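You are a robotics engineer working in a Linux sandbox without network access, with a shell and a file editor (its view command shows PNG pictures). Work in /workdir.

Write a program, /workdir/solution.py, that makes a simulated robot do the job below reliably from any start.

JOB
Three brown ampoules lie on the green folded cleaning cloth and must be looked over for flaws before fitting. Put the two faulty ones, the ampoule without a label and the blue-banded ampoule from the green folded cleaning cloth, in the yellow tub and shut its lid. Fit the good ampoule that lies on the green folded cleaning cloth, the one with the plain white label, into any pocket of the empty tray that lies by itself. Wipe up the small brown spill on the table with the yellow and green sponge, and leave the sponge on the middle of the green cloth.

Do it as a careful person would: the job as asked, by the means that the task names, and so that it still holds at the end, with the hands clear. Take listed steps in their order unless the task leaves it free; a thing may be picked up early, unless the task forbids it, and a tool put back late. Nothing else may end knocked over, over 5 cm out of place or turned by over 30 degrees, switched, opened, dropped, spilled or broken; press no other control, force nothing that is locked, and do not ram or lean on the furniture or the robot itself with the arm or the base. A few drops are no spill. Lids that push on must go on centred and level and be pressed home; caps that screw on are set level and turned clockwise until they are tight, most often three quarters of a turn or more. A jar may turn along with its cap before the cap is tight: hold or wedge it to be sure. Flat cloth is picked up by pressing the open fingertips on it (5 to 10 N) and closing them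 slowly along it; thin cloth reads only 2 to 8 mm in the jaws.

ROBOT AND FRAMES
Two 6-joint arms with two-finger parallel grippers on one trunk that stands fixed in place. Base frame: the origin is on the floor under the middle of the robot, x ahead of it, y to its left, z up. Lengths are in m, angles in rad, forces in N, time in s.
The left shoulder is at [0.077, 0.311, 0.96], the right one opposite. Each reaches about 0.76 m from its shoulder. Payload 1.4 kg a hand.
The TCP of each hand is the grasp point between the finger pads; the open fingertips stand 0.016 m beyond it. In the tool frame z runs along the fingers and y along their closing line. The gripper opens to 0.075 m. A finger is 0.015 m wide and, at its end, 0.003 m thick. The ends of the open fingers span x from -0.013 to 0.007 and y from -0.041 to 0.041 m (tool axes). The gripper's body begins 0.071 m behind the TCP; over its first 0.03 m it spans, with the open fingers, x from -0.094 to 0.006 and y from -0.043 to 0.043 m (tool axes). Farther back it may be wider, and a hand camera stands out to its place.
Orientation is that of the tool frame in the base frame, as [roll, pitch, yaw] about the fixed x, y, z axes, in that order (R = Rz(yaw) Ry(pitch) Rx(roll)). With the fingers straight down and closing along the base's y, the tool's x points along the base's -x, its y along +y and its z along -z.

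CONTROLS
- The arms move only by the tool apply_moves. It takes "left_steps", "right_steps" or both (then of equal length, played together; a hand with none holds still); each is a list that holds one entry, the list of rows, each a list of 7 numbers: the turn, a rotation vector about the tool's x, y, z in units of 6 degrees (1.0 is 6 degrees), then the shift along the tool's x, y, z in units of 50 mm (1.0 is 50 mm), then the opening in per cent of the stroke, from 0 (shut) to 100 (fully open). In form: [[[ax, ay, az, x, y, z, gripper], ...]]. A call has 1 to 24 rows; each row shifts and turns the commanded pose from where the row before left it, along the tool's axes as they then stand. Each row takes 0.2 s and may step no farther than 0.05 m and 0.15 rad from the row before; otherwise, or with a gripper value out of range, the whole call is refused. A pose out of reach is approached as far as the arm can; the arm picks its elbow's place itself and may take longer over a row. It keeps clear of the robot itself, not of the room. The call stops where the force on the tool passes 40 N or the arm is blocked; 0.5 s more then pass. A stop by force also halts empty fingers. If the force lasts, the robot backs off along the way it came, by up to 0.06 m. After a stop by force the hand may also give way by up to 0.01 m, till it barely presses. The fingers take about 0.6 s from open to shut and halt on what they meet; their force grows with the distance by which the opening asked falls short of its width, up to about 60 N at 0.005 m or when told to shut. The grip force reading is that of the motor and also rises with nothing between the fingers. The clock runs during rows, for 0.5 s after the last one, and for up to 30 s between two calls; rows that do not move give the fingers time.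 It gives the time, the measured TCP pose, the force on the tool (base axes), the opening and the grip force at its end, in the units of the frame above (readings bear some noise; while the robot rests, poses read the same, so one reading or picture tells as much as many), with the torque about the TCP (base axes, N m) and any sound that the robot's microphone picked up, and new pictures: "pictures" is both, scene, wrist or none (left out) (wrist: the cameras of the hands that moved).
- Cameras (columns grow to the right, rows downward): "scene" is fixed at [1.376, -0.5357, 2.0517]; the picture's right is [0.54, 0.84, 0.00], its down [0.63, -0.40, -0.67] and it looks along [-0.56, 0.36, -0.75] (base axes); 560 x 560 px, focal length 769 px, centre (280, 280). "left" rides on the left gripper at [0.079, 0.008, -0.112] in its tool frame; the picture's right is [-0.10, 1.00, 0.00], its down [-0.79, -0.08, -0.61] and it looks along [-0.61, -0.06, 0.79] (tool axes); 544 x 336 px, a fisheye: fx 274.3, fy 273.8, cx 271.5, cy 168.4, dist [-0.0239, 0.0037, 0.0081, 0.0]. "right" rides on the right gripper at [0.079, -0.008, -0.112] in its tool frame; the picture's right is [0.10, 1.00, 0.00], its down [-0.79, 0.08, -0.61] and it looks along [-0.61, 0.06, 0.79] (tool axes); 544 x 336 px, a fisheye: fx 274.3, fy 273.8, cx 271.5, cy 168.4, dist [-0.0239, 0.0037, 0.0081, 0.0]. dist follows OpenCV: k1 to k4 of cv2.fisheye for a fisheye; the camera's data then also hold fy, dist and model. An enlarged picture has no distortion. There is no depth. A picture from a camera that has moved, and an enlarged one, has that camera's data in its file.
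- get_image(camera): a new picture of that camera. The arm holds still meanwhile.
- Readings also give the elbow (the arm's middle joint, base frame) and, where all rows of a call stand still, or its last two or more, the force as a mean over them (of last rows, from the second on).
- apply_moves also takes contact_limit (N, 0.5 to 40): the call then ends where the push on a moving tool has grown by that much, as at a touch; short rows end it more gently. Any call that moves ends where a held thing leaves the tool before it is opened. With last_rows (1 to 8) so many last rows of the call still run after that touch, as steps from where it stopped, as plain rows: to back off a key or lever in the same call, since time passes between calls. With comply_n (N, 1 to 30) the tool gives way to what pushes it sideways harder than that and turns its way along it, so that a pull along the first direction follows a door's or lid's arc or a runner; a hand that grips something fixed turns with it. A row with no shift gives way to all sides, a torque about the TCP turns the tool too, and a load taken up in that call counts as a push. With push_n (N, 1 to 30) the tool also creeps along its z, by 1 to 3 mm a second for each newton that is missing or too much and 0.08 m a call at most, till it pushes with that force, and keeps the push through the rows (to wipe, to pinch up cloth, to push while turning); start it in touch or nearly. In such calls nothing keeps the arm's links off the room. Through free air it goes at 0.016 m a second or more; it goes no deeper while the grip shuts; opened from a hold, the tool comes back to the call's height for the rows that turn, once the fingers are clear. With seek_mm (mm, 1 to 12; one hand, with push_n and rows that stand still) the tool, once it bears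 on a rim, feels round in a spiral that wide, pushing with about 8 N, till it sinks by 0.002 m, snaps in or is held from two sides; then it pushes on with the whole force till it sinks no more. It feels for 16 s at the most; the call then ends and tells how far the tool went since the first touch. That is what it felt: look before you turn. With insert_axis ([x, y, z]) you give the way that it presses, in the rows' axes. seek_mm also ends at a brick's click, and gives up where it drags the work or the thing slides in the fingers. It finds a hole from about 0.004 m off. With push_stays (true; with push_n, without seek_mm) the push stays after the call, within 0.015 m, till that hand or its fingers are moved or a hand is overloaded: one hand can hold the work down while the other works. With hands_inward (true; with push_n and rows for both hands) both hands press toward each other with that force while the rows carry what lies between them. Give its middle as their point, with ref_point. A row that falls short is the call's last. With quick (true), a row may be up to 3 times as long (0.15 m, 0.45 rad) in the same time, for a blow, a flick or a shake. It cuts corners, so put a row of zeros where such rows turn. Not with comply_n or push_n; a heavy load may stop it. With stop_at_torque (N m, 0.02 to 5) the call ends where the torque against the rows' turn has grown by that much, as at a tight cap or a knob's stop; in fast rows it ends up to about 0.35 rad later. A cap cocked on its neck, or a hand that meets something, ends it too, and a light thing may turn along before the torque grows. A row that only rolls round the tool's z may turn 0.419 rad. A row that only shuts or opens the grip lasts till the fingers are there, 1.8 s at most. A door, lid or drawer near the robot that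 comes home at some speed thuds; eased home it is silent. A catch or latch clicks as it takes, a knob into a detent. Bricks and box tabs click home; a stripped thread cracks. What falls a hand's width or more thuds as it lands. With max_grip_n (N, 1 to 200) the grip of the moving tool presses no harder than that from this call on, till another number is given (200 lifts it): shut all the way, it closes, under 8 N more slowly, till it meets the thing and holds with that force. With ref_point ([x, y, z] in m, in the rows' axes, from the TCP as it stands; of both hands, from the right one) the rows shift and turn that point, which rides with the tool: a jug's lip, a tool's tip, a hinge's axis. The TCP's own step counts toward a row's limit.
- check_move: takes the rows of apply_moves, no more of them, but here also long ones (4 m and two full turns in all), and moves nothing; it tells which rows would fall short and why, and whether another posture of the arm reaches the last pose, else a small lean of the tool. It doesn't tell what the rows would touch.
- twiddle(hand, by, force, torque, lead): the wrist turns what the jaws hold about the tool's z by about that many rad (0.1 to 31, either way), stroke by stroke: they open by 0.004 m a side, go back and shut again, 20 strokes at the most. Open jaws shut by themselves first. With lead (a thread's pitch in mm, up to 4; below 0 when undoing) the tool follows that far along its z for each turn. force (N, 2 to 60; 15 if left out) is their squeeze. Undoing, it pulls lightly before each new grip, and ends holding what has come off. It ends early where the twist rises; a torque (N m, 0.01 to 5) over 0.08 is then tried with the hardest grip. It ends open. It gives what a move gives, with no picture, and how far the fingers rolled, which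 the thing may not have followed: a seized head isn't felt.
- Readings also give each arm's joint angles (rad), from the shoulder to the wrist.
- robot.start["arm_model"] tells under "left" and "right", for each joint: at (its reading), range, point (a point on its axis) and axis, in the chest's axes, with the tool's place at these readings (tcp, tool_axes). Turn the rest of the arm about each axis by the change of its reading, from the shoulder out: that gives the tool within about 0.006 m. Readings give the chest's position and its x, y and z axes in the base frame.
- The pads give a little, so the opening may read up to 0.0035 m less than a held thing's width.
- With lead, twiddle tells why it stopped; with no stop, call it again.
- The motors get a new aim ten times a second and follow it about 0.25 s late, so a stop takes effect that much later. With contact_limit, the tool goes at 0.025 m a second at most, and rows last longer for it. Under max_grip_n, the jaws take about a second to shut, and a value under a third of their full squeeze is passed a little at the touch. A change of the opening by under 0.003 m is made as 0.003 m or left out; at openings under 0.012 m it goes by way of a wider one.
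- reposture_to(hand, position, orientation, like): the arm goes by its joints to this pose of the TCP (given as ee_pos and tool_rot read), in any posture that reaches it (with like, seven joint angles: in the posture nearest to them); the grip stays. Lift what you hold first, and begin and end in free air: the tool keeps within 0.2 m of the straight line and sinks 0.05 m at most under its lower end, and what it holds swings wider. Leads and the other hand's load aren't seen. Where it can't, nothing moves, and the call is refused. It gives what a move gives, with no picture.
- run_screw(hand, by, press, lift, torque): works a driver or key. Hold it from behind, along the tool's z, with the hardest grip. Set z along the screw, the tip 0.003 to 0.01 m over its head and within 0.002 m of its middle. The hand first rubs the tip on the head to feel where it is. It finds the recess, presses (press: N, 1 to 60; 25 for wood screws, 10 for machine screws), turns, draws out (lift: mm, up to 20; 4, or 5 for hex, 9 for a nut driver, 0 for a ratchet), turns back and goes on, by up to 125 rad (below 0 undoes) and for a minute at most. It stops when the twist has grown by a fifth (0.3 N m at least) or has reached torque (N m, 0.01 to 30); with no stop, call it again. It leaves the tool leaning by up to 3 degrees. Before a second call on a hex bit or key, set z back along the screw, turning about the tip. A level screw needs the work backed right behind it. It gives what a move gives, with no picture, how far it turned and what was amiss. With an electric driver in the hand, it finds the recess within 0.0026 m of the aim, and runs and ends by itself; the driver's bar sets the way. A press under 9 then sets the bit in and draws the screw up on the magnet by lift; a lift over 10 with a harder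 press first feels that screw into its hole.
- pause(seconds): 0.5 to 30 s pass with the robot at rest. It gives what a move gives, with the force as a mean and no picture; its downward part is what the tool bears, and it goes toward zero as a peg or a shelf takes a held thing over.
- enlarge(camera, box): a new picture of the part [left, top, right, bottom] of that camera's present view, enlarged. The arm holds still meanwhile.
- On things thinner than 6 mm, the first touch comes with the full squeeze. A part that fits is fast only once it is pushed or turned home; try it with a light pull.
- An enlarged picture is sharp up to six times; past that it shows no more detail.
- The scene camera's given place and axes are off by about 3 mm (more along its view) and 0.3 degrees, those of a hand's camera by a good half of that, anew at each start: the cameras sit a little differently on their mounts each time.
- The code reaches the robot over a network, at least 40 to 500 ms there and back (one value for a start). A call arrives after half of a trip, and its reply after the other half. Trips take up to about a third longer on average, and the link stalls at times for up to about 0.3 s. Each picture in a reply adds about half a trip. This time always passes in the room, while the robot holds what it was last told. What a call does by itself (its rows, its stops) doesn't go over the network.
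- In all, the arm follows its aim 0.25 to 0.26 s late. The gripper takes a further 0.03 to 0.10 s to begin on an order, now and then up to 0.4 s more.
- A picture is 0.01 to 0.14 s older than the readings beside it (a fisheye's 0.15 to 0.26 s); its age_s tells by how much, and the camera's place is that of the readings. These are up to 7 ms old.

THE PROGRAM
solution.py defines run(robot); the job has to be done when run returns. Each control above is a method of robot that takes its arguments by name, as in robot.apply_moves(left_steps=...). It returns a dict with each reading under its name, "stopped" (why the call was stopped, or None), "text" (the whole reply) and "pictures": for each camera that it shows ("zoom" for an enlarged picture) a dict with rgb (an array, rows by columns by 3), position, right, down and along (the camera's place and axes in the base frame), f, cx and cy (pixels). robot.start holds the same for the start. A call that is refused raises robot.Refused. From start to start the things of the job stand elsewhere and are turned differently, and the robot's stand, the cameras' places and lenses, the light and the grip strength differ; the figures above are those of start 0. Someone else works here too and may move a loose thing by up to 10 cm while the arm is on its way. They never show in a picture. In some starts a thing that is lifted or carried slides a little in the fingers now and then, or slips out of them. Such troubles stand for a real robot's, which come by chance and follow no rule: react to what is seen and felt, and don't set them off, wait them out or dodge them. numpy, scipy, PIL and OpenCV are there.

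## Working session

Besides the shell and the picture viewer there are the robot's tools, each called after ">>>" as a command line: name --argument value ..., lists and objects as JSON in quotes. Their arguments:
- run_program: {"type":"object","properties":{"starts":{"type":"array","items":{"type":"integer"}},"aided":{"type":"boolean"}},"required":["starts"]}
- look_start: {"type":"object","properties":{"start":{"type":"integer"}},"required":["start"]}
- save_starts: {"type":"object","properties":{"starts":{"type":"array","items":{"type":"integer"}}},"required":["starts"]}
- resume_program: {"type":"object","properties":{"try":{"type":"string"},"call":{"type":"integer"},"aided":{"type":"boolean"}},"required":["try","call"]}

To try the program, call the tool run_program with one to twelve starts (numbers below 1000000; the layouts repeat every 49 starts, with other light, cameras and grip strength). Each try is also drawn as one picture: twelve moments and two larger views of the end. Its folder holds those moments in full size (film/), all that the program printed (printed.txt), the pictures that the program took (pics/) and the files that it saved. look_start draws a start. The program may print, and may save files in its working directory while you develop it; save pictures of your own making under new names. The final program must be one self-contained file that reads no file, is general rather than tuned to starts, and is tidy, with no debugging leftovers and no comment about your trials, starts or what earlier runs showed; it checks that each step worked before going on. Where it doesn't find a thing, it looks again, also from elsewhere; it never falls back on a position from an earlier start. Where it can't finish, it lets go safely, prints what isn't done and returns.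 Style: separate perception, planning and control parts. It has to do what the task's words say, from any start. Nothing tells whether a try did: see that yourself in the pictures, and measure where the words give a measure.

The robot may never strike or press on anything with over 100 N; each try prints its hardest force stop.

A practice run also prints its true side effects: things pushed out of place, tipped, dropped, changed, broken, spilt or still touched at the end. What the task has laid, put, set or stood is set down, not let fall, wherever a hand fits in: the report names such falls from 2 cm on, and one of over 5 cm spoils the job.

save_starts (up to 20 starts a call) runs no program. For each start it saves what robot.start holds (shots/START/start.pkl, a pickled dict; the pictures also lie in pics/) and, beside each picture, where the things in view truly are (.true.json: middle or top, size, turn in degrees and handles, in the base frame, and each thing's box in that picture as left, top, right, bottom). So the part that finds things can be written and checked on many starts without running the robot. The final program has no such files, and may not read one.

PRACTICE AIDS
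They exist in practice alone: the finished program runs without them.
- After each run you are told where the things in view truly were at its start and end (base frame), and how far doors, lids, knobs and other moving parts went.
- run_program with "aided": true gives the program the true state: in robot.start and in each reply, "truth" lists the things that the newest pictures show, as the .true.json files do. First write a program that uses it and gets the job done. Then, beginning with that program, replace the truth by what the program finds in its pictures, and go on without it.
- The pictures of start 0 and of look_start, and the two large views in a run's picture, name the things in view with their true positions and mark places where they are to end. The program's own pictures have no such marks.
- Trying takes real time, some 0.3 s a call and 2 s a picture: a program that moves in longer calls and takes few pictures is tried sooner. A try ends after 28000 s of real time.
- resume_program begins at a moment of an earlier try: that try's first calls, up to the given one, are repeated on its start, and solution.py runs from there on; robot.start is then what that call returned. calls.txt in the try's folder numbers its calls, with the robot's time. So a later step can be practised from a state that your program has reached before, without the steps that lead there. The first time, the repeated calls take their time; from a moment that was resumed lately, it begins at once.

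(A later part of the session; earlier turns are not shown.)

>>> run_program --starts '[95292,102006,108722,115438,122153,128867,135582,147011,147018,147028,147029,147000]'

```text
start 95292: the program ran to its end; ended at 553 s after 321 calls; force stops 0; side effects: none; picture: runs/041_start95292/film.png
truly, at the start (base frame, m): unlabelled ampoule middle [0.496, 0.22, 0.745], turned -90.0 degrees; yellow reject tub top [0.628, -0.087, 0.723], turned -129.0 degrees; blue-banded ampoule middle [0.496, 0.17, 0.745], turned -90.0 degrees; reject tub lid middle [0.682, -0.131, 0.856], turned to 120.2 degrees (shut 0.0, open 125.0); ampoule middle [0.496, 0.115, 0.745], turned -90.0 degrees; empty ampoule tray top [0.44, -0.03, 0.721], turned -90.0 degrees; sponge middle [0.481, -0.319, 0.736]; folded cleaning cloth middle [0.49, 0.17, 0.73], turned -90.0 degrees; empty ampoule tray middle [0.44, -0.03, 0.723], turned -90.0 degrees; long carton flap middle [0.646, 0.628, 0.874], turned to 128.0 degrees (shut 0.0, open 170.0)
truly, at the end (base frame, m): yellow reject tub top [0.63, -0.085, 0.723], turned -128.0 degrees; reject tub lid middle [0.627, -0.083, 0.817], turned to -0.0 degrees (shut 0.0, open 125.0); ampoule middle [0.439, -0.037, 0.726], turned 90.0 degrees; empty ampoule tray top [0.44, -0.03, 0.721], turned -90.0 degrees; sponge middle [0.495, 0.159, 0.756]; folded cleaning cloth middle [0.493, 0.169, 0.73], turned -90.0 degrees; long carton flap middle [0.646, 0.628, 0.874], turned to 128.0 degrees (shut 0.0, open 170.0)
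truly, parts that move: reject tub lid turns from 0 (shut) to 125 (open) degrees: 120.2 at the start, -0 to 120.2 on the way, -0 at the end; long carton flap turns from 0 (shut) to 170 (open) degrees: 128 at the start, 128 to 128 on the way, 128 at the end; carton side panel turns from 86 (shut) to 0 (open) degrees: 86 at the start, 1.2 to 86 on the way, 1.2 at the end; carton front panel turns from 86 (shut) to 0 (open) degrees: 86 at the start, 1.2 to 86 on the way, 1.2 at the end; carton end flap turns from 0 (shut) to 92 (open) degrees: 90 at the start, 90 to 90 on the way, 90 at the end; carton end flap turns from 0 (shut) to 92 (open) degrees: 90 at the start, 90 to 90 on the way, 90 at the end; carton end flap turns from 0 (shut) to 92 (open) degrees: 90 at the start, 0 to 90 on the way, 90 at the end; carton side panel turns from 86 (shut) to 0 (open) degrees: 86 at the start, 86 to 86 on the way, 86 at the end
done: find the things
done: put the ampoule without a label in the tub
done: put the blue-banded ampoule in the tub
  trouble: the lid did not shut
done: shut the tub's lid
done: fit the good ampoule into the tray
done: wipe up the spill
done: leave the sponge on the middle of the cloth
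done: clear the hands

start 102006: the program ran to its end; ended at 345 s after 223 calls; force stops 0; side effects: none; picture: runs/041_start102006/film.png
truly, at the start (base frame, m): unlabelled ampoule middle [0.446, 0.27, 0.745], turned -90.0 degrees; blue-banded ampoule middle [0.446, 0.22, 0.745], turned -90.0 degrees; reject tub lid middle [0.507, -0.052, 0.856], turned to 120.2 degrees (shut 0.0, open 125.0); ampoule middle [0.446, 0.165, 0.745], turned -90.0 degrees; empty ampoule tray top [0.39, 0.02, 0.721], turned -90.0 degrees; sponge middle [0.617, -0.208, 0.736]; folded cleaning cloth middle [0.44, 0.22, 0.73], turned -90.0 degrees; empty ampoule tray middle [0.39, 0.02, 0.723], turned -90.0 degrees; yellow reject tub middle [0.544, 0.009, 0.767], turned 148.0 degrees; long carton flap middle [0.596, 0.678, 0.874], turned to 128.0 degrees (shut 0.0, open 170.0)
truly, at the end (base frame, m): yellow reject tub top [0.545, 0.009, 0.723], turned 149.0 degrees; reject tub lid middle [0.547, 0.011, 0.817], turned to -0.0 degrees (shut 0.0, open 125.0); ampoule middle [0.388, 0.013, 0.726], turned 90.0 degrees; empty ampoule tray top [0.388, 0.02, 0.721], turned -90.0 degrees; sponge middle [0.444, 0.218, 0.756]; folded cleaning cloth middle [0.441, 0.219, 0.73], turned -90.0 degrees; long carton flap middle [0.596, 0.678, 0.874], turned to 128.0 degrees (shut 0.0, open 170.0)
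truly, parts that move: reject tub lid turns from 0 (shut) to 125 (open) degrees: 120.2 at the start, -0 to 120.2 on the way, -0 at the end; long carton flap turns from 0 (shut) to 170 (open) degrees: 128 at the start, 128 to 128 on the way, 128 at the end; carton side panel turns from 86 (shut) to 0 (open) degrees: 86 at the start, 1.2 to 86 on the way, 86 at the end; carton front panel turns from 86 (shut) to 0 (open) degrees: 86 at the start, 1.2 to 86 on the way, 1.2 at the end; carton end flap turns from 0 (shut) to 92 (open) degrees: 90 at the start, 0 to 90 on the way, 90 at the end; carton end flap turns from 0 (shut) to 92 (open) degrees: 90 at the start, 90 to 90 on the way, 90 at the end; carton end flap turns from 0 (shut) to 92 (open) degrees: 90 at the start, 90 to 90 on the way, 90 at the end; carton end flap turns from 0 (shut) to 92 (open) degrees: 0 at the start, 0 to 0 on the way, 0 at the end
done: find the things
done: put the ampoule without a label in the tub
done: put the blue-banded ampoule in the tub
done: shut the tub's lid
done: fit the good ampoule into the tray
done: wipe up the spill
done: leave the sponge on the middle of the cloth
done: clear the hands

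start 108722: the program ran to its end; ended at 363 s after 240 calls; force stops 0; side effects: none; picture: runs/041_start108722/film.png
truly, at the start (base frame, m): unlabelled ampoule middle [0.446, 0.27, 0.745], turned -90.0 degrees; yellow reject tub top [0.557, -0.029, 0.723], turned 132.0 degrees; blue-banded ampoule middle [0.446, 0.22, 0.745], turned -90.0 degrees; reject tub lid middle [0.505, -0.076, 0.856], turned to 120.2 degrees (shut 0.0, open 125.0); ampoule middle [0.446, 0.165, 0.745], turned -90.0 degrees; empty ampoule tray top [0.39, 0.02, 0.721], turned -90.0 degrees; sponge middle [0.514, -0.21, 0.736]; folded cleaning cloth middle [0.44, 0.22, 0.73], turned -90.0 degrees; empty ampoule tray middle [0.39, 0.02, 0.723], turned -90.0 degrees; yellow reject tub middle [0.558, -0.028, 0.767], turned 132.0 degrees; long carton flap middle [0.596, 0.678, 0.874], turned to 128.0 degrees (shut 0.0, open 170.0)
truly, at the end (base frame, m): yellow reject tub top [0.557, -0.029, 0.723], turned 132.0 degrees; reject tub lid middle [0.56, -0.027, 0.817], turned to -0.0 degrees (shut 0.0, open 125.0); ampoule middle [0.392, 0.012, 0.726], turned 91.0 degrees; empty ampoule tray top [0.39, 0.018, 0.721], turned -90.0 degrees; sponge middle [0.452, 0.217, 0.756]; folded cleaning cloth middle [0.442, 0.219, 0.73], turned -90.0 degrees; long carton flap middle [0.596, 0.678, 0.874], turned to 128.0 degrees (shut 0.0, open 170.0); carton side panel middle [0.605, -0.382, 0.73], turned to 1.2 degrees (shut 86.0, open 0.0)
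truly, parts that move: reject tub lid turns from 0 (shut) to 125 (open) degrees: 120.2 at the start, -0 to 120.2 on the way, -0 at the end; long carton flap turns from 0 (shut) to 170 (open) degrees: 128 at the start, 128 to 140 on the way, 128 at the end; carton side panel turns from 86 (shut) to 0 (open) degrees: 1.2 at the start, 1.2 to 1.2 on the way, 1.2 at the end; carton front panel turns from 86 (shut) to 0 (open) degrees: 1.2 at the start, 1.2 to 86 on the way, 1.2 at the end; carton end flap turns from 0 (shut) to 92 (open) degrees: 0 at the start, 0 to 0 on the way, 0 at the end; carton end flap turns from 0 (shut) to 92 (open) degrees: 90 at the start, 90 to 90 on the way, 90 at the end; carton side panel turns from 86 (shut) to 0 (open) degrees: 1.2 at the start, 1.2 to 1.2 on the way, 1.2 at the end; carton side panel turns from 86 (shut) to 0 (open) degrees: 86 at the start, 86 to 86 on the way, 86 at the end
done: find the things
done: put the ampoule without a label in the tub
done: put the blue-banded ampoule in the tub
done: shut the tub's lid
done: fit the good ampoule into the tray
done: wipe up the spill
done: leave the sponge on the middle of the cloth
done: clear the hands

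start 115438: the program ran to its end; ended at 348 s after 238 calls; force stops 0; side effects: none; picture: runs/041_start115438/film.png
truly, at the start (base frame, m): unlabelled ampoule middle [0.496, 0.17, 0.745], turned -90.0 degrees; yellow reject tub top [0.605, -0.093, 0.723], turned 117.0 degrees; blue-banded ampoule middle [0.496, 0.12, 0.745], turned -90.0 degrees; reject tub lid middle [0.543, -0.125, 0.856], turned to 120.2 degrees (shut 0.0, open 125.0); ampoule middle [0.496, 0.065, 0.745], turned -90.0 degrees; empty ampoule tray top [0.44, -0.08, 0.721], turned -90.0 degrees; sponge middle [0.568, -0.4, 0.736]; folded cleaning cloth middle [0.49, 0.12, 0.73], turned -90.0 degrees; empty ampoule tray middle [0.44, -0.08, 0.723], turned -90.0 degrees; long carton flap middle [0.646, 0.578, 0.874], turned to 128.0 degrees (shut 0.0, open 170.0); yellow reject tub middle [0.606, -0.093, 0.767], turned 117.0 degrees; short carton flap middle [0.514, 0.741, 0.824], turned to 3.9 degrees (shut 0.0, open 170.0)
truly, at the end (base frame, m): yellow reject tub top [0.605, -0.093, 0.723], turned 117.0 degrees; reject tub lid middle [0.608, -0.092, 0.817], turned to -0.0 degrees (shut 0.0, open 125.0); ampoule middle [0.436, -0.084, 0.726], turned -90.0 degrees; empty ampoule tray top [0.437, -0.077, 0.721], turned -91.0 degrees; sponge middle [0.501, 0.123, 0.756]; folded cleaning cloth middle [0.491, 0.117, 0.73], turned -90.0 degrees
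truly, parts that move: reject tub lid turns from 0 (shut) to 125 (open) degrees: 120.2 at the start, -0 to 120.2 on the way, -0 at the end; long carton flap turns from 0 (shut) to 170 (open) degrees: 128 at the start, 128 to 128 on the way, 128 at the end; short carton flap turns from 0 (shut) to 170 (open) degrees: 3.9 at the start, 3.9 to 3.9 on the way, 3.9 at the end; carton side panel turns from 86 (shut) to 0 (open) degrees: 1.2 at the start, 1.2 to 86 on the way, 86 at the end; carton front panel turns from 86 (shut) to 0 (open) degrees: 86 at the start, 1.2 to 86 on the way, 86 at the end; carton end flap turns from 0 (shut) to 92 (open) degrees: 90 at the start, 0 to 90 on the way, 90 at the end; carton end flap turns from 0 (shut) to 92 (open) degrees: 0 at the start, 0 to 0 on the way, 0 at the end; carton end flap turns from 0 (shut) to 92 (open) degrees: 90 at the start, 90 to 90 on the way, 90 at the end
done: find the things
done: put the ampoule without a label in the tub
done: put the blue-banded ampoule in the tub
done: shut the tub's lid
done: fit the good ampoule into the tray
done: wipe up the spill
done: leave the sponge on the middle of the cloth
done: clear the hands

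start 122153: the program ran to its end; ended at 355 s after 231 calls; force stops 0; side effects: none; picture: runs/041_start122153/film.png
truly, at the start (base frame, m): unlabelled ampoule middle [0.396, 0.17, 0.745], turned -90.0 degrees; yellow reject tub top [0.488, -0.065, 0.723], turned -17.0 degrees; blue-banded ampoule middle [0.396, 0.12, 0.745], turned -90.0 degrees; reject tub lid middle [0.508, 0.002, 0.856], turned to 120.2 degrees (shut 0.0, open 125.0); ampoule middle [0.396, 0.065, 0.745], turned -90.0 degrees; empty ampoule tray top [0.34, -0.08, 0.721], turned -90.0 degrees; sponge middle [0.528, -0.212, 0.736]; folded cleaning cloth middle [0.39, 0.12, 0.73], turned -90.0 degrees; empty ampoule tray middle [0.34, -0.08, 0.723], turned -90.0 degrees; yellow reject tub middle [0.488, -0.066, 0.767], turned -17.0 degrees; long carton flap middle [0.546, 0.578, 0.874], turned to 128.0 degrees (shut 0.0, open 170.0); short carton flap middle [0.414, 0.741, 0.824], turned to 3.9 degrees (shut 0.0, open 170.0); ampoule middle [0.532, 0.682, 0.777], turned 121.0 degrees; ampoule middle [0.508, 0.728, 0.784], turned 27.0 degrees; ampoule middle [0.537, 0.697, 0.774], turned -47.0 degrees; ampoule middle [0.52, 0.735, 0.778], turned 99.0 degrees
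truly, at the end (base frame, m): yellow reject tub top [0.489, -0.066, 0.723], turned -18.0 degrees; reject tub lid middle [0.488, -0.069, 0.817], turned to -0.0 degrees (shut 0.0, open 125.0); ampoule middle [0.341, -0.086, 0.726], turned -90.0 degrees; empty ampoule tray top [0.34, -0.079, 0.721], turned -90.0 degrees; sponge middle [0.39, 0.124, 0.756]; folded cleaning cloth middle [0.39, 0.116, 0.73], turned -91.0 degrees; carton side panel middle [0.555, -0.482, 0.73], turned to 1.2 degrees (shut 86.0, open 0.0); carton front panel middle [0.587, -0.49, 0.738], turned to 1.2 degrees (shut 86.0, open 0.0); carton end flap middle [0.567, -0.571, 0.721], turned to 90.0 degrees (shut 0.0, open 92.0); carton end flap middle [0.605, -0.418, 0.729], turned to 0.0 degrees (shut 0.0, open 92.0)
truly, parts that move: reject tub lid turns from 0 (shut) to 125 (open) degrees: 120.2 at the start, -0 to 120.2 on the way, -0 at the end; long carton flap turns from 0 (shut) to 170 (open) degrees: 128 at the start, 128 to 128 on the way, 128 at the end; short carton flap turns from 0 (shut) to 170 (open) degrees: 3.9 at the start, 3.9 to 3.9 on the way, 3.9 at the end; carton side panel turns from 86 (shut) to 0 (open) degrees: 1.2 at the start, 1.2 to 86 on the way, 1.2 at the end; carton front panel turns from 86 (shut) to 0 (open) degrees: 1.2 at the start, 1.2 to 86 on the way, 1.2 at the end; carton end flap turns from 0 (shut) to 92 (open) degrees: 90 at the start, 0 to 90 on the way, 0 at the end; carton side panel turns from 86 (shut) to 0 (open) degrees: 1.2 at the start, 1.2 to 1.2 on the way, 1.2 at the end; carton side panel turns from 86 (shut) to 0 (open) degrees: 1.2 at the start, 1.2 to 1.2 on the way, 1.2 at the end
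done: find the things
done: put the ampoule without a label in the tub
done: put the blue-banded ampoule in the tub
done: shut the tub's lid
done: fit the good ampoule into the tray
done: wipe up the spill
done: leave the sponge on the middle of the cloth
done: clear the hands

start 128867: the program ran to its end; ended at 404 s after 235 calls; force stops 0; side effects: none; picture: runs/041_start128867/film.png
truly, at the start (base frame, m): unlabelled ampoule middle [0.396, 0.22, 0.745], turned -90.0 degrees; blue-banded ampoule middle [0.396, 0.17, 0.745], turned -90.0 degrees; reject tub lid middle [0.555, 0.008, 0.856], turned to 120.2 degrees (shut 0.0, open 125.0); ampoule middle [0.396, 0.115, 0.745], turned -90.0 degrees; empty ampoule tray top [0.34, -0.03, 0.721], turned -90.0 degrees; sponge middle [0.488, -0.245, 0.736]; folded cleaning cloth middle [0.39, 0.17, 0.73], turned -90.0 degrees; empty ampoule tray middle [0.34, -0.03, 0.723], turned -90.0 degrees; yellow reject tub middle [0.494, -0.028, 0.767], turned -59.0 degrees
truly, at the end (base frame, m): yellow reject tub top [0.495, -0.028, 0.723], turned -59.0 degrees; reject tub lid middle [0.492, -0.03, 0.817], turned to -0.0 degrees (shut 0.0, open 125.0); ampoule middle [0.342, -0.038, 0.726], turned -90.0 degrees; empty ampoule tray top [0.341, -0.031, 0.721], turned -90.0 degrees; sponge middle [0.391, 0.179, 0.756]; folded cleaning cloth middle [0.39, 0.166, 0.73], turned -91.0 degrees; carton side panel middle [0.555, -0.432, 0.73], turned to 1.2 degrees (shut 86.0, open 0.0); carton front panel middle [0.587, -0.44, 0.738], turned to 1.2 degrees (shut 86.0, open 0.0); carton end flap middle [0.567, -0.521, 0.721], turned to 90.0 degrees (shut 0.0, open 92.0); carton end flap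 middle [0.605, -0.368, 0.729], turned to 0.0 degrees (shut 0.0, open 92.0)
truly, parts that move: reject tub lid turns from 0 (shut) to 125 (open) degrees: 120.2 at the start, -0 to 120.2 on the way, -0 at the end; long carton flap turns from 0 (shut) to 170 (open) degrees: 128 at the start, 128 to 128 on the way, 128 at the end; short carton flap turns from 0 (shut) to 170 (open) degrees: 3.9 at the start, 3.9 to 3.9 on the way, 3.9 at the end; carton side panel turns from 86 (shut) to 0 (open) degrees: 1.2 at the start, 1.2 to 86 on the way, 1.2 at the end; carton end flap turns from 0 (shut) to 92 (open) degrees: 90 at the start, 90 to 90 on the way, 90 at the end; carton front panel turns from 86 (shut) to 0 (open) degrees: 1.2 at the start, 1.2 to 86 on the way, 1.2 at the end; carton end flap turns from 0 (shut) to 92 (open) degrees: 0 at the start, 0 to 0 on the way, 0 at the end; carton side panel turns from 86 (shut) to 0 (open) degrees: 86 at the start, 86 to 86 on the way, 86 at the end
done: find the things
done: put the ampoule without a label in the tub
done: put the blue-banded ampoule in the tub
done: shut the tub's lid
done: fit the good ampoule into the tray
done: wipe up the spill
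done: leave the sponge on the middle of the cloth
done: clear the hands

start 135582: the program ran to its end; ended at 345 s after 253 calls; force stops 0; side effects: none; picture: runs/041_start135582/film.png
truly, at the start (base frame, m): unlabelled ampoule middle [0.446, 0.27, 0.745], turned -90.0 degrees; blue-banded ampoule middle [0.446, 0.22, 0.745], turned -90.0 degrees; reject tub lid middle [0.604, -0.008, 0.856], turned to 120.2 degrees (shut 0.0, open 125.0); ampoule middle [0.446, 0.165, 0.745], turned -90.0 degrees; empty ampoule tray top [0.39, 0.02, 0.721], turned -90.0 degrees; sponge middle [0.53, -0.275, 0.736]; folded cleaning cloth middle [0.44, 0.22, 0.73], turned -90.0 degrees; empty ampoule tray middle [0.39, 0.02, 0.723], turned -90.0 degrees; long carton flap middle [0.596, 0.678, 0.874], turned to 128.0 degrees (shut 0.0, open 170.0)
truly, at the end (base frame, m): yellow reject tub top [0.606, 0.062, 0.723], turned 179.0 degrees; reject tub lid middle [0.606, 0.065, 0.817], turned to -0.0 degrees (shut 0.0, open 125.0); ampoule middle [0.387, 0.015, 0.726], turned -91.0 degrees; empty ampoule tray top [0.387, 0.022, 0.721], turned -91.0 degrees; sponge middle [0.44, 0.217, 0.756]; folded cleaning cloth middle [0.44, 0.218, 0.73], turned -90.0 degrees; long carton flap middle [0.596, 0.678, 0.874], turned to 128.0 degrees (shut 0.0, open 170.0)
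truly, parts that move: reject tub lid turns from 0 (shut) to 125 (open) degrees: 120.2 at the start, -0 to 120.2 on the way, -0 at the end; long carton flap turns from 0 (shut) to 170 (open) degrees: 128 at the start, 128 to 128 on the way, 128 at the end; carton side panel turns from 86 (shut) to 0 (open) degrees: 86 at the start, 86 to 86 on the way, 86 at the end; carton front panel turns from 86 (shut) to 0 (open) degrees: 86 at the start, 1.2 to 86 on the way, 1.2 at the end; carton end flap turns from 0 (shut) to 92 (open) degrees: 90 at the start, 90 to 90 on the way, 90 at the end; carton end flap turns from 0 (shut) to 92 (open) degrees: 90 at the start, 90 to 90 on the way, 90 at the end; carton end flap turns from 0 (shut) to 92 (open) degrees: 0 at the start, 0 to 0 on the way, 0 at the end; carton side panel turns from 86 (shut) to 0 (open) degrees: 86 at the start, 86 to 86 on the way, 86 at the end
done: find the things
done: put the ampoule without a label in the tub
done: put the blue-banded ampoule in the tub
done: shut the tub's lid
done: fit the good ampoule into the tray
done: wipe up the spill
done: leave the sponge on the middle of the cloth
done: clear the hands

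start 147011: the program ran to its end; ended at 448 s after 314 calls; force stops 0; side effects: none; picture: runs/041_start147011/film.png
truly, at the start (base frame, m): unlabelled ampoule middle [0.496, 0.27, 0.745], turned -90.0 degrees; yellow reject tub top [0.668, 0.037, 0.723], turned -139.0 degrees; blue-banded ampoule middle [0.496, 0.22, 0.745], turned -90.0 degrees; reject tub lid middle [0.714, -0.016, 0.856], turned to 120.2 degrees (shut 0.0, open 125.0); ampoule middle [0.496, 0.165, 0.745], turned -90.0 degrees; empty ampoule tray top [0.44, 0.02, 0.721], turned -90.0 degrees; sponge middle [0.578, -0.147, 0.736]; folded cleaning cloth middle [0.49, 0.22, 0.73], turned -90.0 degrees; empty ampoule tray middle [0.44, 0.02, 0.723], turned -90.0 degrees
truly, at the end (base frame, m): yellow reject tub top [0.669, 0.054, 0.723], turned -134.0 degrees; reject tub lid middle [0.667, 0.056, 0.817], turned to -0.0 degrees (shut 0.0, open 125.0); ampoule middle [0.424, 0.023, 0.726], turned 86.0 degrees; empty ampoule tray top [0.424, 0.03, 0.721], turned -94.0 degrees; sponge middle [0.494, 0.224, 0.756]; folded cleaning cloth middle [0.491, 0.216, 0.73], turned -90.0 degrees
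truly, parts that move: reject tub lid turns from 0 (shut) to 125 (open) degrees: 120.2 at the start, -0 to 125 on the way, -0 at the end; carton side panel turns from 86 (shut) to 0 (open) degrees: 86 at the start, 1.2 to 86 on the way, 1.2 at the end; carton front panel turns from 86 (shut) to 0 (open) degrees: 86 at the start, 1.2 to 86 on the way, 1.2 at the end; carton end flap turns from 0 (shut) to 92 (open) degrees: 90 at the start, 90 to 90 on the way, 90 at the end; carton end flap turns from 0 (shut) to 92 (open) degrees: 90 at the start, 90 to 90 on the way, 90 at the end; carton end flap turns from 0 (shut) to 92 (open) degrees: 0 at the start, 0 to 0 on the way, 0 at the end; carton end flap turns from 0 (shut) to 92 (open) degrees: 90 at the start, 90 to 90 on the way, 90 at the end; carton side panel turns from 86 (shut) to 0 (open) degrees: 86 at the start, 86 to 86 on the way, 86 at the end
done: find the things
done: put the ampoule without a label in the tub
done: put the blue-banded ampoule in the tub
done: shut the tub's lid
done: fit the good ampoule into the tray
done: wipe up the spill
done: leave the sponge on the middle of the cloth
done: clear the hands

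start 147018: the program ran to its end; ended at 508 s after 298 calls; force stops 0; side effects: none; picture: runs/041_start147018/film.png
truly, at the start (base frame, m): unlabelled ampoule middle [0.496, 0.27, 0.745], turned -90.0 degrees; blue-banded ampoule middle [0.496, 0.22, 0.745], turned -90.0 degrees; reject tub lid middle [0.553, -0.024, 0.856], turned to 120.2 degrees (shut 0.0, open 125.0); ampoule middle [0.496, 0.165, 0.745], turned -90.0 degrees; empty ampoule tray top [0.44, 0.02, 0.721], turned -90.0 degrees; sponge middle [0.619, -0.251, 0.736]; folded cleaning cloth middle [0.49, 0.22, 0.73], turned -90.0 degrees; empty ampoule tray middle [0.44, 0.02, 0.723], turned -90.0 degrees; yellow reject tub middle [0.563, 0.046, 0.767], turned 172.0 degrees
truly, at the end (base frame, m): yellow reject tub top [0.563, 0.045, 0.723], turned 172.0 degrees; reject tub lid middle [0.564, 0.048, 0.817], turned to -0.0 degrees (shut 0.0, open 125.0); ampoule middle [0.447, 0.009, 0.726], turned -90.0 degrees; empty ampoule tray top [0.446, 0.016, 0.721], turned -90.0 degrees; sponge middle [0.493, 0.23, 0.756]; folded cleaning cloth middle [0.49, 0.219, 0.73], turned -90.0 degrees
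truly, parts that move: reject tub lid turns from 0 (shut) to 125 (open) degrees: 120.2 at the start, -0 to 120.2 on the way, -0 at the end; carton side panel turns from 86 (shut) to 0 (open) degrees: 86 at the start, 86 to 86 on the way, 86 at the end; carton front panel turns from 86 (shut) to 0 (open) degrees: 86 at the start, 1.2 to 86 on the way, 1.2 at the end; carton end flap turns from 0 (shut) to 92 (open) degrees: 90 at the start, 0 to 90 on the way, 90 at the end; carton side panel turns from 86 (shut) to 0 (open) degrees: 1.2 at the start, 1.2 to 1.2 on the way, 1.2 at the end; carton end flap turns from 0 (shut) to 92 (open) degrees: 90 at the start, 90 to 90 on the way, 90 at the end; carton end flap turns from 0 (shut) to 92 (open) degrees: 90 at the start, 90 to 90 on the way, 90 at the end; carton side panel turns from 86 (shut) to 0 (open) degrees: 86 at the start, 1.2 to 86 on the way, 1.2 at the end
done: find the things
done: put the ampoule without a label in the tub
done: put the blue-banded ampoule in the tub
done: shut the tub's lid
  trouble: the ampoule does not lie flat in its pocket
done: fit the good ampoule into the tray
done: wipe up the spill
done: leave the sponge on the middle of the cloth
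done: clear the hands

start 147028: the program ran to its end; ended at 358 s after 222 calls; force stops 0; side effects: none; picture: runs/041_start147028/film.png
truly, at the start (base frame, m): unlabelled ampoule middle [0.446, 0.22, 0.745], turned -90.0 degrees; blue-banded ampoule middle [0.446, 0.17, 0.745], turned -90.0 degrees; reject tub lid middle [0.508, -0.014, 0.856], turned to 120.2 degrees (shut 0.0, open 125.0); ampoule middle [0.446, 0.115, 0.745], turned -90.0 degrees; empty ampoule tray top [0.39, -0.03, 0.721], turned -90.0 degrees; sponge middle [0.568, -0.194, 0.736]; folded cleaning cloth middle [0.44, 0.17, 0.73], turned -90.0 degrees; empty ampoule tray middle [0.39, -0.03, 0.723], turned -90.0 degrees; yellow reject tub middle [0.578, -0.026, 0.767], turned 80.0 degrees
truly, at the end (base frame, m): yellow reject tub top [0.577, -0.026, 0.723], turned 80.0 degrees; reject tub lid middle [0.58, -0.027, 0.817], turned to -0.0 degrees (shut 0.0, open 125.0); ampoule middle [0.389, -0.035, 0.726], turned 90.0 degrees; empty ampoule tray top [0.388, -0.029, 0.721], turned -91.0 degrees; sponge middle [0.445, 0.162, 0.756]; folded cleaning cloth middle [0.44, 0.166, 0.73], turned -90.0 degrees; long carton flap middle [0.596, 0.628, 0.874], turned to 128.0 degrees (shut 0.0, open 170.0); carton side panel middle [0.605, -0.432, 0.73], turned to 1.2 degrees (shut 86.0, open 0.0)
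truly, parts that move: reject tub lid turns from 0 (shut) to 125 (open) degrees: 120.2 at the start, -0 to 120.2 on the way, -0 at the end; long carton flap turns from 0 (shut) to 170 (open) degrees: 128 at the start, 128 to 128 on the way, 128 at the end; short carton flap turns from 0 (shut) to 170 (open) degrees: 3.9 at the start, 3.9 to 3.9 on the way, 3.9 at the end; carton side panel turns from 86 (shut) to 0 (open) degrees: 1.2 at the start, 1.2 to 86 on the way, 1.2 at the end; carton front panel turns from 86 (shut) to 0 (open) degrees: 86 at the start, 1.2 to 86 on the way, 1.2 at the end; carton end flap turns from 0 (shut) to 92 (open) degrees: 90 at the start, 0 to 90 on the way, 90 at the end; carton side panel turns from 86 (shut) to 0 (open) degrees: 86 at the start, 86 to 86 on the way, 86 at the end; carton end flap turns from 0 (shut) to 92 (open) degrees: 90 at the start, 90 to 90 on the way, 90 at the end
done: find the things
done: put the ampoule without a label in the tub
done: put the blue-banded ampoule in the tub
done: shut the tub's lid
done: fit the good ampoule into the tray
done: wipe up the spill
done: leave the sponge on the middle of the cloth
done: clear the hands

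start 147029: the program ran to its end; ended at 661 s after 455 calls; force stops 0; side effects: none; picture: runs/041_start147029/film.png
truly, at the start (base frame, m): unlabelled ampoule middle [0.396, 0.22, 0.745], turned -90.0 degrees; yellow reject tub top [0.493, -0.106, 0.723], turned 124.0 degrees; blue-banded ampoule middle [0.396, 0.17, 0.745], turned -90.0 degrees; reject tub lid middle [0.435, -0.145, 0.856], turned to 120.2 degrees (shut 0.0, open 125.0); ampoule middle [0.396, 0.115, 0.745], turned -90.0 degrees; empty ampoule tray top [0.34, -0.03, 0.721], turned -90.0 degrees; sponge middle [0.46, -0.362, 0.736]; folded cleaning cloth middle [0.39, 0.17, 0.73], turned -90.0 degrees; empty ampoule tray middle [0.34, -0.03, 0.723], turned -90.0 degrees; yellow reject tub middle [0.494, -0.106, 0.767], turned 124.0 degrees; long carton flap middle [0.546, 0.628, 0.874], turned to 128.0 degrees (shut 0.0, open 170.0); short carton flap middle [0.414, 0.791, 0.824], turned to 3.9 degrees (shut 0.0, open 170.0); ampoule middle [0.508, 0.715, 0.782], turned -106.0 degrees; ampoule middle [0.509, 0.728, 0.775], turned 124.0 degrees
truly, at the end (base frame, m): yellow reject tub top [0.494, -0.106, 0.723], turned 124.0 degrees; reject tub lid middle [0.497, -0.104, 0.817], turned to -0.0 degrees (shut 0.0, open 125.0); ampoule middle [0.341, -0.02, 0.726], turned 90.0 degrees; empty ampoule tray top [0.339, -0.027, 0.721], turned -91.0 degrees; sponge middle [0.41, 0.167, 0.756]; folded cleaning cloth middle [0.403, 0.174, 0.73], turned -81.0 degrees; long carton flap middle [0.546, 0.628, 0.874], turned to 128.0 degrees (shut 0.0, open 170.0); carton side panel middle [0.555, -0.432, 0.73], turned to 1.2 degrees (shut 86.0, open 0.0); carton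 end flap middle [0.567, -0.521, 0.721], turned to 90.0 degrees (shut 0.0, open 92.0); carton front panel middle [0.587, -0.44, 0.738], turned to 1.2 degrees (shut 86.0, open 0.0)
truly, parts that move: reject tub lid turns from 0 (shut) to 125 (open) degrees: 120.2 at the start, -0 to 120.2 on the way, -0 at the end; long carton flap turns from 0 (shut) to 170 (open) degrees: 128 at the start, 128 to 128 on the way, 128 at the end; short carton flap turns from 0 (shut) to 170 (open) degrees: 3.9 at the start, 3.9 to 3.9 on the way, 3.9 at the end; carton side panel turns from 86 (shut) to 0 (open) degrees: 1.2 at the start, 1.2 to 86 on the way, 1.2 at the end; carton end flap turns from 0 (shut) to 92 (open) degrees: 90 at the start, 0 to 90 on the way, 90 at the end; carton front panel turns from 86 (shut) to 0 (open) degrees: 1.2 at the start, 1.2 to 86 on the way, 1.2 at the end; carton side panel turns from 86 (shut) to 0 (open) degrees: 1.2 at the start, 1.2 to 1.2 on the way, 1.2 at the end; carton side panel turns from 86 (shut) to 0 (open) degrees: 1.2 at the start, 1.2 to 1.2 on the way, 1.2 at the end
done: find the things
done: put the ampoule without a label in the tub
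done: put the blue-banded ampoule in the tub
done: shut the tub's lid
done: fit the good ampoule into the tray
done: wipe up the spill
  trouble: the sponge lies off the middle of the cloth
  trouble: the grip missed the sponge
  trouble: the sponge lies off the middle of the cloth
  trouble: the sponge lies off the middle of the cloth
done: leave the sponge on the middle of the cloth
done: clear the hands

start 147000: the program ran to its end; ended at 424 s after 226 calls; force stops 0; side effects: none; picture: runs/041_start147000/film.png
truly, at the start (base frame, m): unlabelled ampoule middle [0.496, 0.22, 0.745], turned -90.0 degrees; yellow reject tub top [0.569, -0.073, 0.723], turned -173.0 degrees; blue-banded ampoule middle [0.496, 0.17, 0.745], turned -90.0 degrees; reject tub lid middle [0.578, -0.143, 0.856], turned to 120.2 degrees (shut 0.0, open 125.0); ampoule middle [0.496, 0.115, 0.745], turned -90.0 degrees; empty ampoule tray top [0.44, -0.03, 0.721], turned -90.0 degrees; sponge middle [0.578, -0.192, 0.736]; folded cleaning cloth middle [0.49, 0.17, 0.73], turned -90.0 degrees; empty ampoule tray middle [0.44, -0.03, 0.723], turned -90.0 degrees; yellow reject tub middle [0.569, -0.072, 0.767], turned -173.0 degrees; long carton flap middle [0.646, 0.628, 0.874], turned to 128.0 degrees (shut 0.0, open 170.0)
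truly, at the end (base frame, m): yellow reject tub top [0.569, -0.073, 0.723], turned -173.0 degrees; reject tub lid middle [0.569, -0.069, 0.817], turned to -0.0 degrees (shut 0.0, open 125.0); ampoule middle [0.439, -0.037, 0.726], turned -90.0 degrees; empty ampoule tray top [0.44, -0.03, 0.721], turned -90.0 degrees; sponge middle [0.495, 0.178, 0.756]; folded cleaning cloth middle [0.491, 0.166, 0.73], turned -90.0 degrees; long carton flap middle [0.646, 0.628, 0.874], turned to 128.0 degrees (shut 0.0, open 170.0)
truly, parts that move: reject tub lid turns from 0 (shut) to 125 (open) degrees: 120.2 at the start, -0 to 120.2 on the way, -0 at the end; long carton flap turns from 0 (shut) to 170 (open) degrees: 128 at the start, 128 to 128 on the way, 128 at the end; carton side panel turns from 86 (shut) to 0 (open) degrees: 1.2 at the start, 1.2 to 86 on the way, 1.2 at the end; carton front panel turns from 86 (shut) to 0 (open) degrees: 1.2 at the start, 1.2 to 86 on the way, 1.2 at the end; carton side panel turns from 86 (shut) to 0 (open) degrees: 86 at the start, 86 to 86 on the way, 86 at the end; carton end flap turns from 0 (shut) to 92 (open) degrees: 90 at the start, 90 to 90 on the way, 90 at the end; carton end flap turns from 0 (shut) to 92 (open) degrees: 90 at the start, 90 to 90 on the way, 90 at the end; carton side panel turns from 86 (shut) to 0 (open) degrees: 86 at the start, 86 to 86 on the way, 86 at the end
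done: find the things
done: put the ampoule without a label in the tub
done: put the blue-banded ampoule in the tub
done: shut the tub's lid
done: fit the good ampoule into the tray
done: wipe up the spill
done: leave the sponge on the middle of the cloth
done: clear the hands
```

```bash
cd /workdir && cat tools/tr.sh; cat tools/debug.py | head -90; grep -n "trouble\|done:" runs/041_start147029/debug.txt | head -20; wc -l runs/041_start147029/debug.txt
```

```text
#!/bin/sh
# tools/tr.sh RUN from to
grep -v "refine\|^\[...\]     go [LR] tip\[260" /workdir/runs/$1/debug.txt | awk -v a=$2 -v b=$3 '{n=substr($0,2,index($0,"]")-2)+0} n>=a && n<=b' | sed 's/  */ /g; s/-> None//; s/observe_ampoules/amp/' | cut -c1-${4:-170}


# ---- development wrapper (never part of the final file)
import functools, pickle, time as _time, traceback
np.set_printoptions(precision=4, suppress=True, linewidth=170)
LOG = []; STATE = {'tag': '', 'truth': None, 'calls': 0}
_DBG = open('debug.txt', 'w')
def dbg(*a): print(f"[{STATE['calls']:3d}]", *a, file=_DBG, flush=True)
_call = Link.call
def call(self, name, **kw):
    r = _call(self, name, **kw); STATE['calls'] += 1
    if r.get('truth'): STATE['truth'] = r['truth']
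    extra = [l[:140] for l in r['text'].split('\n') if 'heard' in l or 'out of reach' in l]
    o = tuple(round(r.get(h + '_opening', 0), 3) for h in HANDS)
    if name == 'apply_moves' and STATE.get('o') and max(abs(a - b) for a, b in zip(o, STATE['o'])) > 0.0015 and len(next(iter(kw.values()))[0]) > 1: dbg('   opening', o)
    if 'left_opening' in r: STATE['o'] = o
    if r.get('stopped') or extra: dbg('   !', r.get('stopped') or '', extra)
    return r
Link.call = call
_shot = Shot.__init__
def shot_init(self, picture, reading=None, skew=None, hiding=()):
    self.index = len(LOG)
    p = dict(picture); p['rgb'] = cv2.imencode('.png', picture['rgb'])[1]
    LOG.append(dict(tag=STATE['tag'], pic=p, wrist=reading, hiding=hiding, truth=STATE['truth'], call=STATE['calls'], skew=skew and dict(vars(skew))))
    _shot(self, picture, reading, skew, hiding)
Shot.__init__ = shot_init
def fmt(v):
    if isinstance(v, Thing): return f"{v.kind}{(v.position*1000).round().astype(int).tolist()} y{np.degrees(v.yaw):.0f}" + (f" lid{np.degrees(v.lid):.0f}" if v.kind == 'tub' else '')
    if isinstance(v, Arm): return v.hand[0].upper()
    if isinstance(v, Shot): return f"#{v.index}"
    if isinstance(v, Plan): return f"Plan({v.cost:.1f})"
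    if isinstance(v, np.ndarray) and v.shape == (4, 4): return f"tip{(tip_of(v)*1000).round().astype(int).tolist()} t{np.degrees(np.arccos(np.clip(-v[2,2],-1,1))):.0f}"
    if isinstance(v, np.ndarray): return str((v*1000).round(1).tolist()) if v.size < 5 else 'arr'
    if isinstance(v, dict): return '{' + ', '.join(fmt(x) for x in v.values()) + '}'
    if isinstance(v, (list, tuple)): return '(' + ', '.join(fmt(x) for x in v) + ')'
    if isinstance(v, (float, np.floating)): return f"{v:.3g}"
    if callable(v) or isinstance(v, (World, Worker, Planner)): return ''
    return str(v)
def trace(owner, name, enter=False, args=True, after=None):
    f = getattr(owner, name) if owner else globals()[name]
    @functools.wraps(f)
    def g(*a, **k):
        text = name + ' ' + (' '.join(filter(None, map(fmt, a))) if args else ' '.join(fmt(x) for x in a if isinstance(x, (Shot, Arm, str))))
        if enter: STATE['tag'] = name; dbg('>', text)
        if a and isinstance(a[0], Shot) or len(a) > 1 and isinstance(a[1], Shot):
            LOG[next(x for x in a if isinstance(x, Shot)).index].setdefault('uses', []).append((name, [dict(x.things) if isinstance(x, World) else x for x in a if not isinstance(x, Shot)]))
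        r = f(*a, **k)
        if not enter: dbg('   ', text, '->', fmt(r), after(*a) if after else '')
        return r
    if owner: setattr(owner, name, g)
    else: globals()[name] = g
for n in ('take_stock', 'discard', 'shut_lid', 'push_lid', 'fit_good_ampoule', 'check_seat', 'wipe', 'rest_sponge', 'pick', 'lay', 'lay_aside', 'drag_sponge', 'inspect', 'find_ampoule', 'survey', 'recover'):
    if hasattr(Job, n): trace(Job, n, True)
def true_seat(job, arm=None):
    T = STATE['truth'] or []; am = [t for t in T if t['name'] == 'ampoule' and t['centre'][0] < 0.62]; tr = [t for t in T if t['name'] == 'empty ampoule tray' and 'centre' in t and t['centre'][2] < 0.726]
    s = ''
    if arm:
        est = carry(np.linalg.inv(job.things['tray'].pose), (arm.pose @ arm.load[2])[:3, 3]); h = arm.load[2]
        s = f"est {fmt(est)} held {fmt(h[:3,3])} {np.degrees(np.arctan2(-h[2,0],-h[0,0])):.0f}"
    if am and tr:
        true = np.subtract(am[0]['centre'], [*tr[0]['centre'][:2], 0.72]) @ turn(np.radians(tr[0]['yaw'] + 90) * UP)
        s += f" TRUE {fmt(true)} tray {fmt(np.array(tr[0]['centre'][:2]))}" + (f" ERR {fmt(true - est)}" if arm else '')
    return s
trace(Skew, 'learn', args=False, after=lambda s, *a: s.hand + str((1000 * s.offsets).round())); trace(Job, 'sight_heel', after=true_seat); trace(Job, 'tub_is_below'); trace(Job, 'sponge_shift'); trace(Job, 'go', after=lambda job, arm, goal: fmt(tip_of(arm.pose) - tip_of(goal)))
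trace(Arm, 'lower', after=lambda arm, *a: fmt(arm.pose) + f" F{arm.link.reading[arm.hand+'_wrist_force']}"); trace(Arm, 'grip', after=lambda arm, *a: f'{arm.opening} {fmt(arm.pose)}')
trace(World, 'sight', args=False); trace(World, 'observe_ampoules', args=False, after=lambda w, *a: fmt({k: v for k, v in w.things.items() if v.kind == 'ampoule'}))
_refine = refine
def refine(shot, things):
    r = _refine(shot, things); LOG[shot.index].setdefault('fits', []).append((things, r)); dbg('      refine', fmt(shot), [t.kind for t in things], [x.round(2).tolist() for x in r[1]], fmt(r[2])); return r
trace(None, 'spill_left', args=False); trace(None, 'lies_seated', args=False, after=lambda *a: true_seat(None)); trace(None, 'fit_ampoule', args=False) if 0 else None
_print = print
def print(*a, **k):
    _print(*a, **k)
    if 'file' not in k:
        dbg('PRINT', *a)
        if any(isinstance(x, Exception) and not isinstance(x, Trouble) for x in a): _print(traceback.format_exc())
def MAIN(job): job.run()
def run(robot):
    t0 = _time.time()
    try: MAIN(Job(robot))
    finally:
        dbg('cpu', _time.process_time(), 'wall', _time.time() - t0)
        def plain(v):
            if isinstance(v, Thing): return ('Thing', v.kind, v.position, v.yaw, v.lid, v.ground)
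            if isinstance(v, dict): return {k: plain(x) for k, x in v.items()}
            if isinstance(v, (list, tuple)): return type(v)(plain(x) for x in v)
            return v
        pickle.dump(plain(LOG), open('log.pkl', 'wb'))
59:[ 24] PRINT done: find the things
85:[ 54] PRINT done: put the ampoule without a label in the tub
110:[ 82] PRINT done: put the blue-banded ampoule in the tub
151:[106] PRINT done: shut the tub's lid
197:[160] PRINT done: fit the good ampoule into the tray
229:[221] PRINT done: wipe up the spill
246:[236] PRINT   trouble: the sponge lies off the middle of the cloth
268:[281] PRINT   trouble: the grip missed the sponge
326:[343] PRINT   trouble: the sponge lies off the middle of the cloth
362:[398] PRINT   trouble: the sponge lies off the middle of the cloth
401:[454] PRINT done: leave the sponge on the middle of the cloth
403:[455] PRINT done: clear the hands
404 runs/041_start147029/debug.txt
```

```bash
cd /workdir && cat src/f_control.py
```

```text
# =============================================================================
# Control: moving the arms and taking pictures
# =============================================================================

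JOINT_FRICTION = np.array([0.003, 0.013, 0.010, 0.006, 0.005, 0.005])      # rad of command lost to friction
GRIP_WIDTHS = {"ampoule": (0.007, 0.0125), "sponge": (0.027, 0.068)}       # what the jaws read on a square grip


class Trouble(Exception):
    """A step did not go as planned."""


class Slipped(Trouble):
    """The load has left the fingers."""


class Link:
    """The connection to the robot, with its newest reading and the sounds that it has heard."""

    def __init__(self, robot):
        self.robot, self.reading, self.sounds, self.at_rest = robot, dict(robot.start), "", True

    def call(self, name, **arguments):
        try:
            reply = getattr(self.robot, name)(**arguments)
        except self.robot.Refused as refusal:
            raise Trouble(f"the robot refused a call ({refusal})") from refusal
        self.at_rest = name != "apply_moves"
        if "left_ee_pos" in reply:
            self.reading = reply
        self.sounds += " ".join(line for line in reply["text"].splitlines() if "heard" in line)
        return reply

    def scene(self):
        return Shot(self.call("get_image", camera="scene")["pictures"]["scene"])


class Arm:
    """One arm. It takes and gives true poses, which are its readings corrected by its `skew`."""

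    def __init__(self, link, hand):
        self.link, self.hand, self.skew = link, hand, Skew(hand)
        self.aim, self.aim_known = self.reading, True       # the robot's commanded pose, tracked row by row
        self.width = self.opening                           # the commanded opening
        self.load = None                                    # (name, kind, pose in the tool's axes)
        self.fisheye = Camera(link.reading["pictures"][hand])
        self.mount = np.linalg.inv(self.reading) @ self.fisheye.pose

    @property
    def reading(self):
        position, angles = (self.link.reading[self.hand + key] for key in ("_ee_pos", "_tool_rot"))
        return frame(position, Rotation.from_euler("xyz", angles).as_matrix())

    @property
    def pose(self):
        return self.skew.true_pose(self.reading)

    @property
    def opening(self):
        return self.link.reading[self.hand + "_opening"]

    @property
    def hull(self):
        return hull_of(max(self.opening, 0.0), *(self.load[1:] if self.load else ()))

    def holds_anything(self):
        return self.opening > 0.002

    def holds_well(self, kind):
        """Whether the jaws stand as wide as a square grip on this kind of thing leaves them."""
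        low, high = GRIP_WIDTHS[kind]
        return low < self.opening < high

    def _send(self, aims, **options):
        """Play commanded poses as rows. Returns whether all of them were within reach."""
        percent = float(np.clip(100 * self.width / STROKE, 0, 100))
        for first in range(0, len(aims), 24):
            chain = np.array([self.aim, *aims[first:first + 24]])
            steps = np.linalg.inv(chain[:-1]) @ chain[1:]
            turns, shifts = np.degrees(turn_of(steps[:, :3, :3])) / 6, steps[:, :3, 3] / 0.05
            rows = np.column_stack([turns, shifts, [percent] * len(steps)])
            reply = self.link.call("apply_moves", **{self.hand + "_steps": [rows.tolist()]}, **options)
            short = any("out of reach" in key for key in reply)
            self.aim = self.reading if reply["stopped"] or short else chain[-1]
            self.aim_known &= not (reply["stopped"] or short)
            if self.load and ("left the tool" in (reply["stopped"] or "") or not self.holds_anything()):
                raise Slipped(f"the {self.load[1]} slipped from the fingers")
            if reply["stopped"]:
                raise Trouble(f"the {self.hand} arm was stopped ({reply['stopped']})")
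            if short:
                return False
        return True

    def follow(self, poses):
        """Lead the tool through poses, aiming each joint beyond them by what friction will take."""
        start = now = solve_arm(self.hand, self.reading)
        slack = solve_arm(self.hand, self.aim) - now
        limit = np.clip(np.abs(slack), JOINT_FRICTION, 1.8 * JOINT_FRICTION)
        low, high = np.where(slack < 0, -limit, -JOINT_FRICTION), np.where(slack > 0, limit, JOINT_FRICTION)
        aims = [self.aim]
        for joints in self.skew.joints(np.asarray(poses)):
            slack, now = np.clip(slack + 8 * (joints - now), low, high), joints
            aims.extend(line_between(aims[-1], arm_links(self.hand, joints + slack)[3], 0.04, 0.14))
        known = self.aim_known
        reached = self._send(aims[1:])
        if reached and not known and np.abs(now - start).max() > 0.1:
            self.aim, self.aim_known = arm_links(self.hand, solve_arm(self.hand, self.reading) + slack)[3], True
        return reached

    def move(self, goal, step=0.015):
        return self.follow(line_between(self.pose, goal, step))

    def creep(self, goal):
        """Move straight to a pose in short calls, in which friction cannot lead the tool far astray."""
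        for pose in line_between(self.pose, goal, 0.007):
            self.follow([pose])

    def settle(self, goal, tolerance=0.0015, tries=3):
        """Move straight to a pose and correct until the fingertips read within the tolerance."""
        for _ in range(tries):
            if np.linalg.norm(tip_of(self.pose) - tip_of(goal)) < tolerance and gap_between(self.pose, goal)[1] < 0.03:
                break
            self.move(goal, 0.01)

    def lower(self, start, depth, lag=0.004, step=0.003, until=lambda: False):
        """Feel down from a pose until the tool trails by `lag`. Returns whether it met something."""
        for drop in span(step, depth, step):
            goal = shifted(start, -drop * UP)
            self.follow([goal])
            if until() or (tip_of(self.pose) - tip_of(goal))[2] > lag:
                return True
        return False

    def ease(self, height=0.0):
        """Take the push off what the tool has met, and bring the fingertips up to `height` if they are lower."""
        self.move(shifted(self.pose, (max(height - tip_of(self.pose)[2], 0) + 0.0005) * UP), 0.003)

    def grip(self, width, force=None):
        """Set the jaws, waiting until they are there."""
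        self.width = width
        self._send([self.aim], **({} if force is None else {"max_grip_n": force}))

    def release(self, width):
        self.load = None
        self.grip(width)

    def look(self, point=None, radius=None, masked=True):
        """A picture from the hand's camera: the whole of it, or enlarged to show `radius` around a point."""
        if not self.link.at_rest:
            self.link.call("pause", seconds=0.5)
        if point is None:
            picture = self.link.call("get_image", camera=self.hand)["pictures"][self.hand]
        else:
            lens, size = self.pose @ self.mount, self.fisheye.size
            half = min(self.fisheye.focal[0] * np.arctan(radius / np.linalg.norm(point - lens[:3, 3])), size[1] / 2 - 1)
            centre = np.clip(self.fisheye.project(point, lens), half, size - half - 1)
            box = [int(edge) for edge in (*(centre - half), *(centre + half))]
            picture = self.link.call("enlarge", camera=self.hand, box=box)["pictures"]["zoom"]
        own = [finger_points(side, self.opening, 0.02) for side in (1, -1)] + [palm_points(0.02)]
        if self.load:
            own.append(carry(self.load[2], 1.1 * skin_of(self.load[1])))
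        return Shot(picture, self.reading, self.skew, [carry(self.reading, points) for points in own] if masked else ())
```

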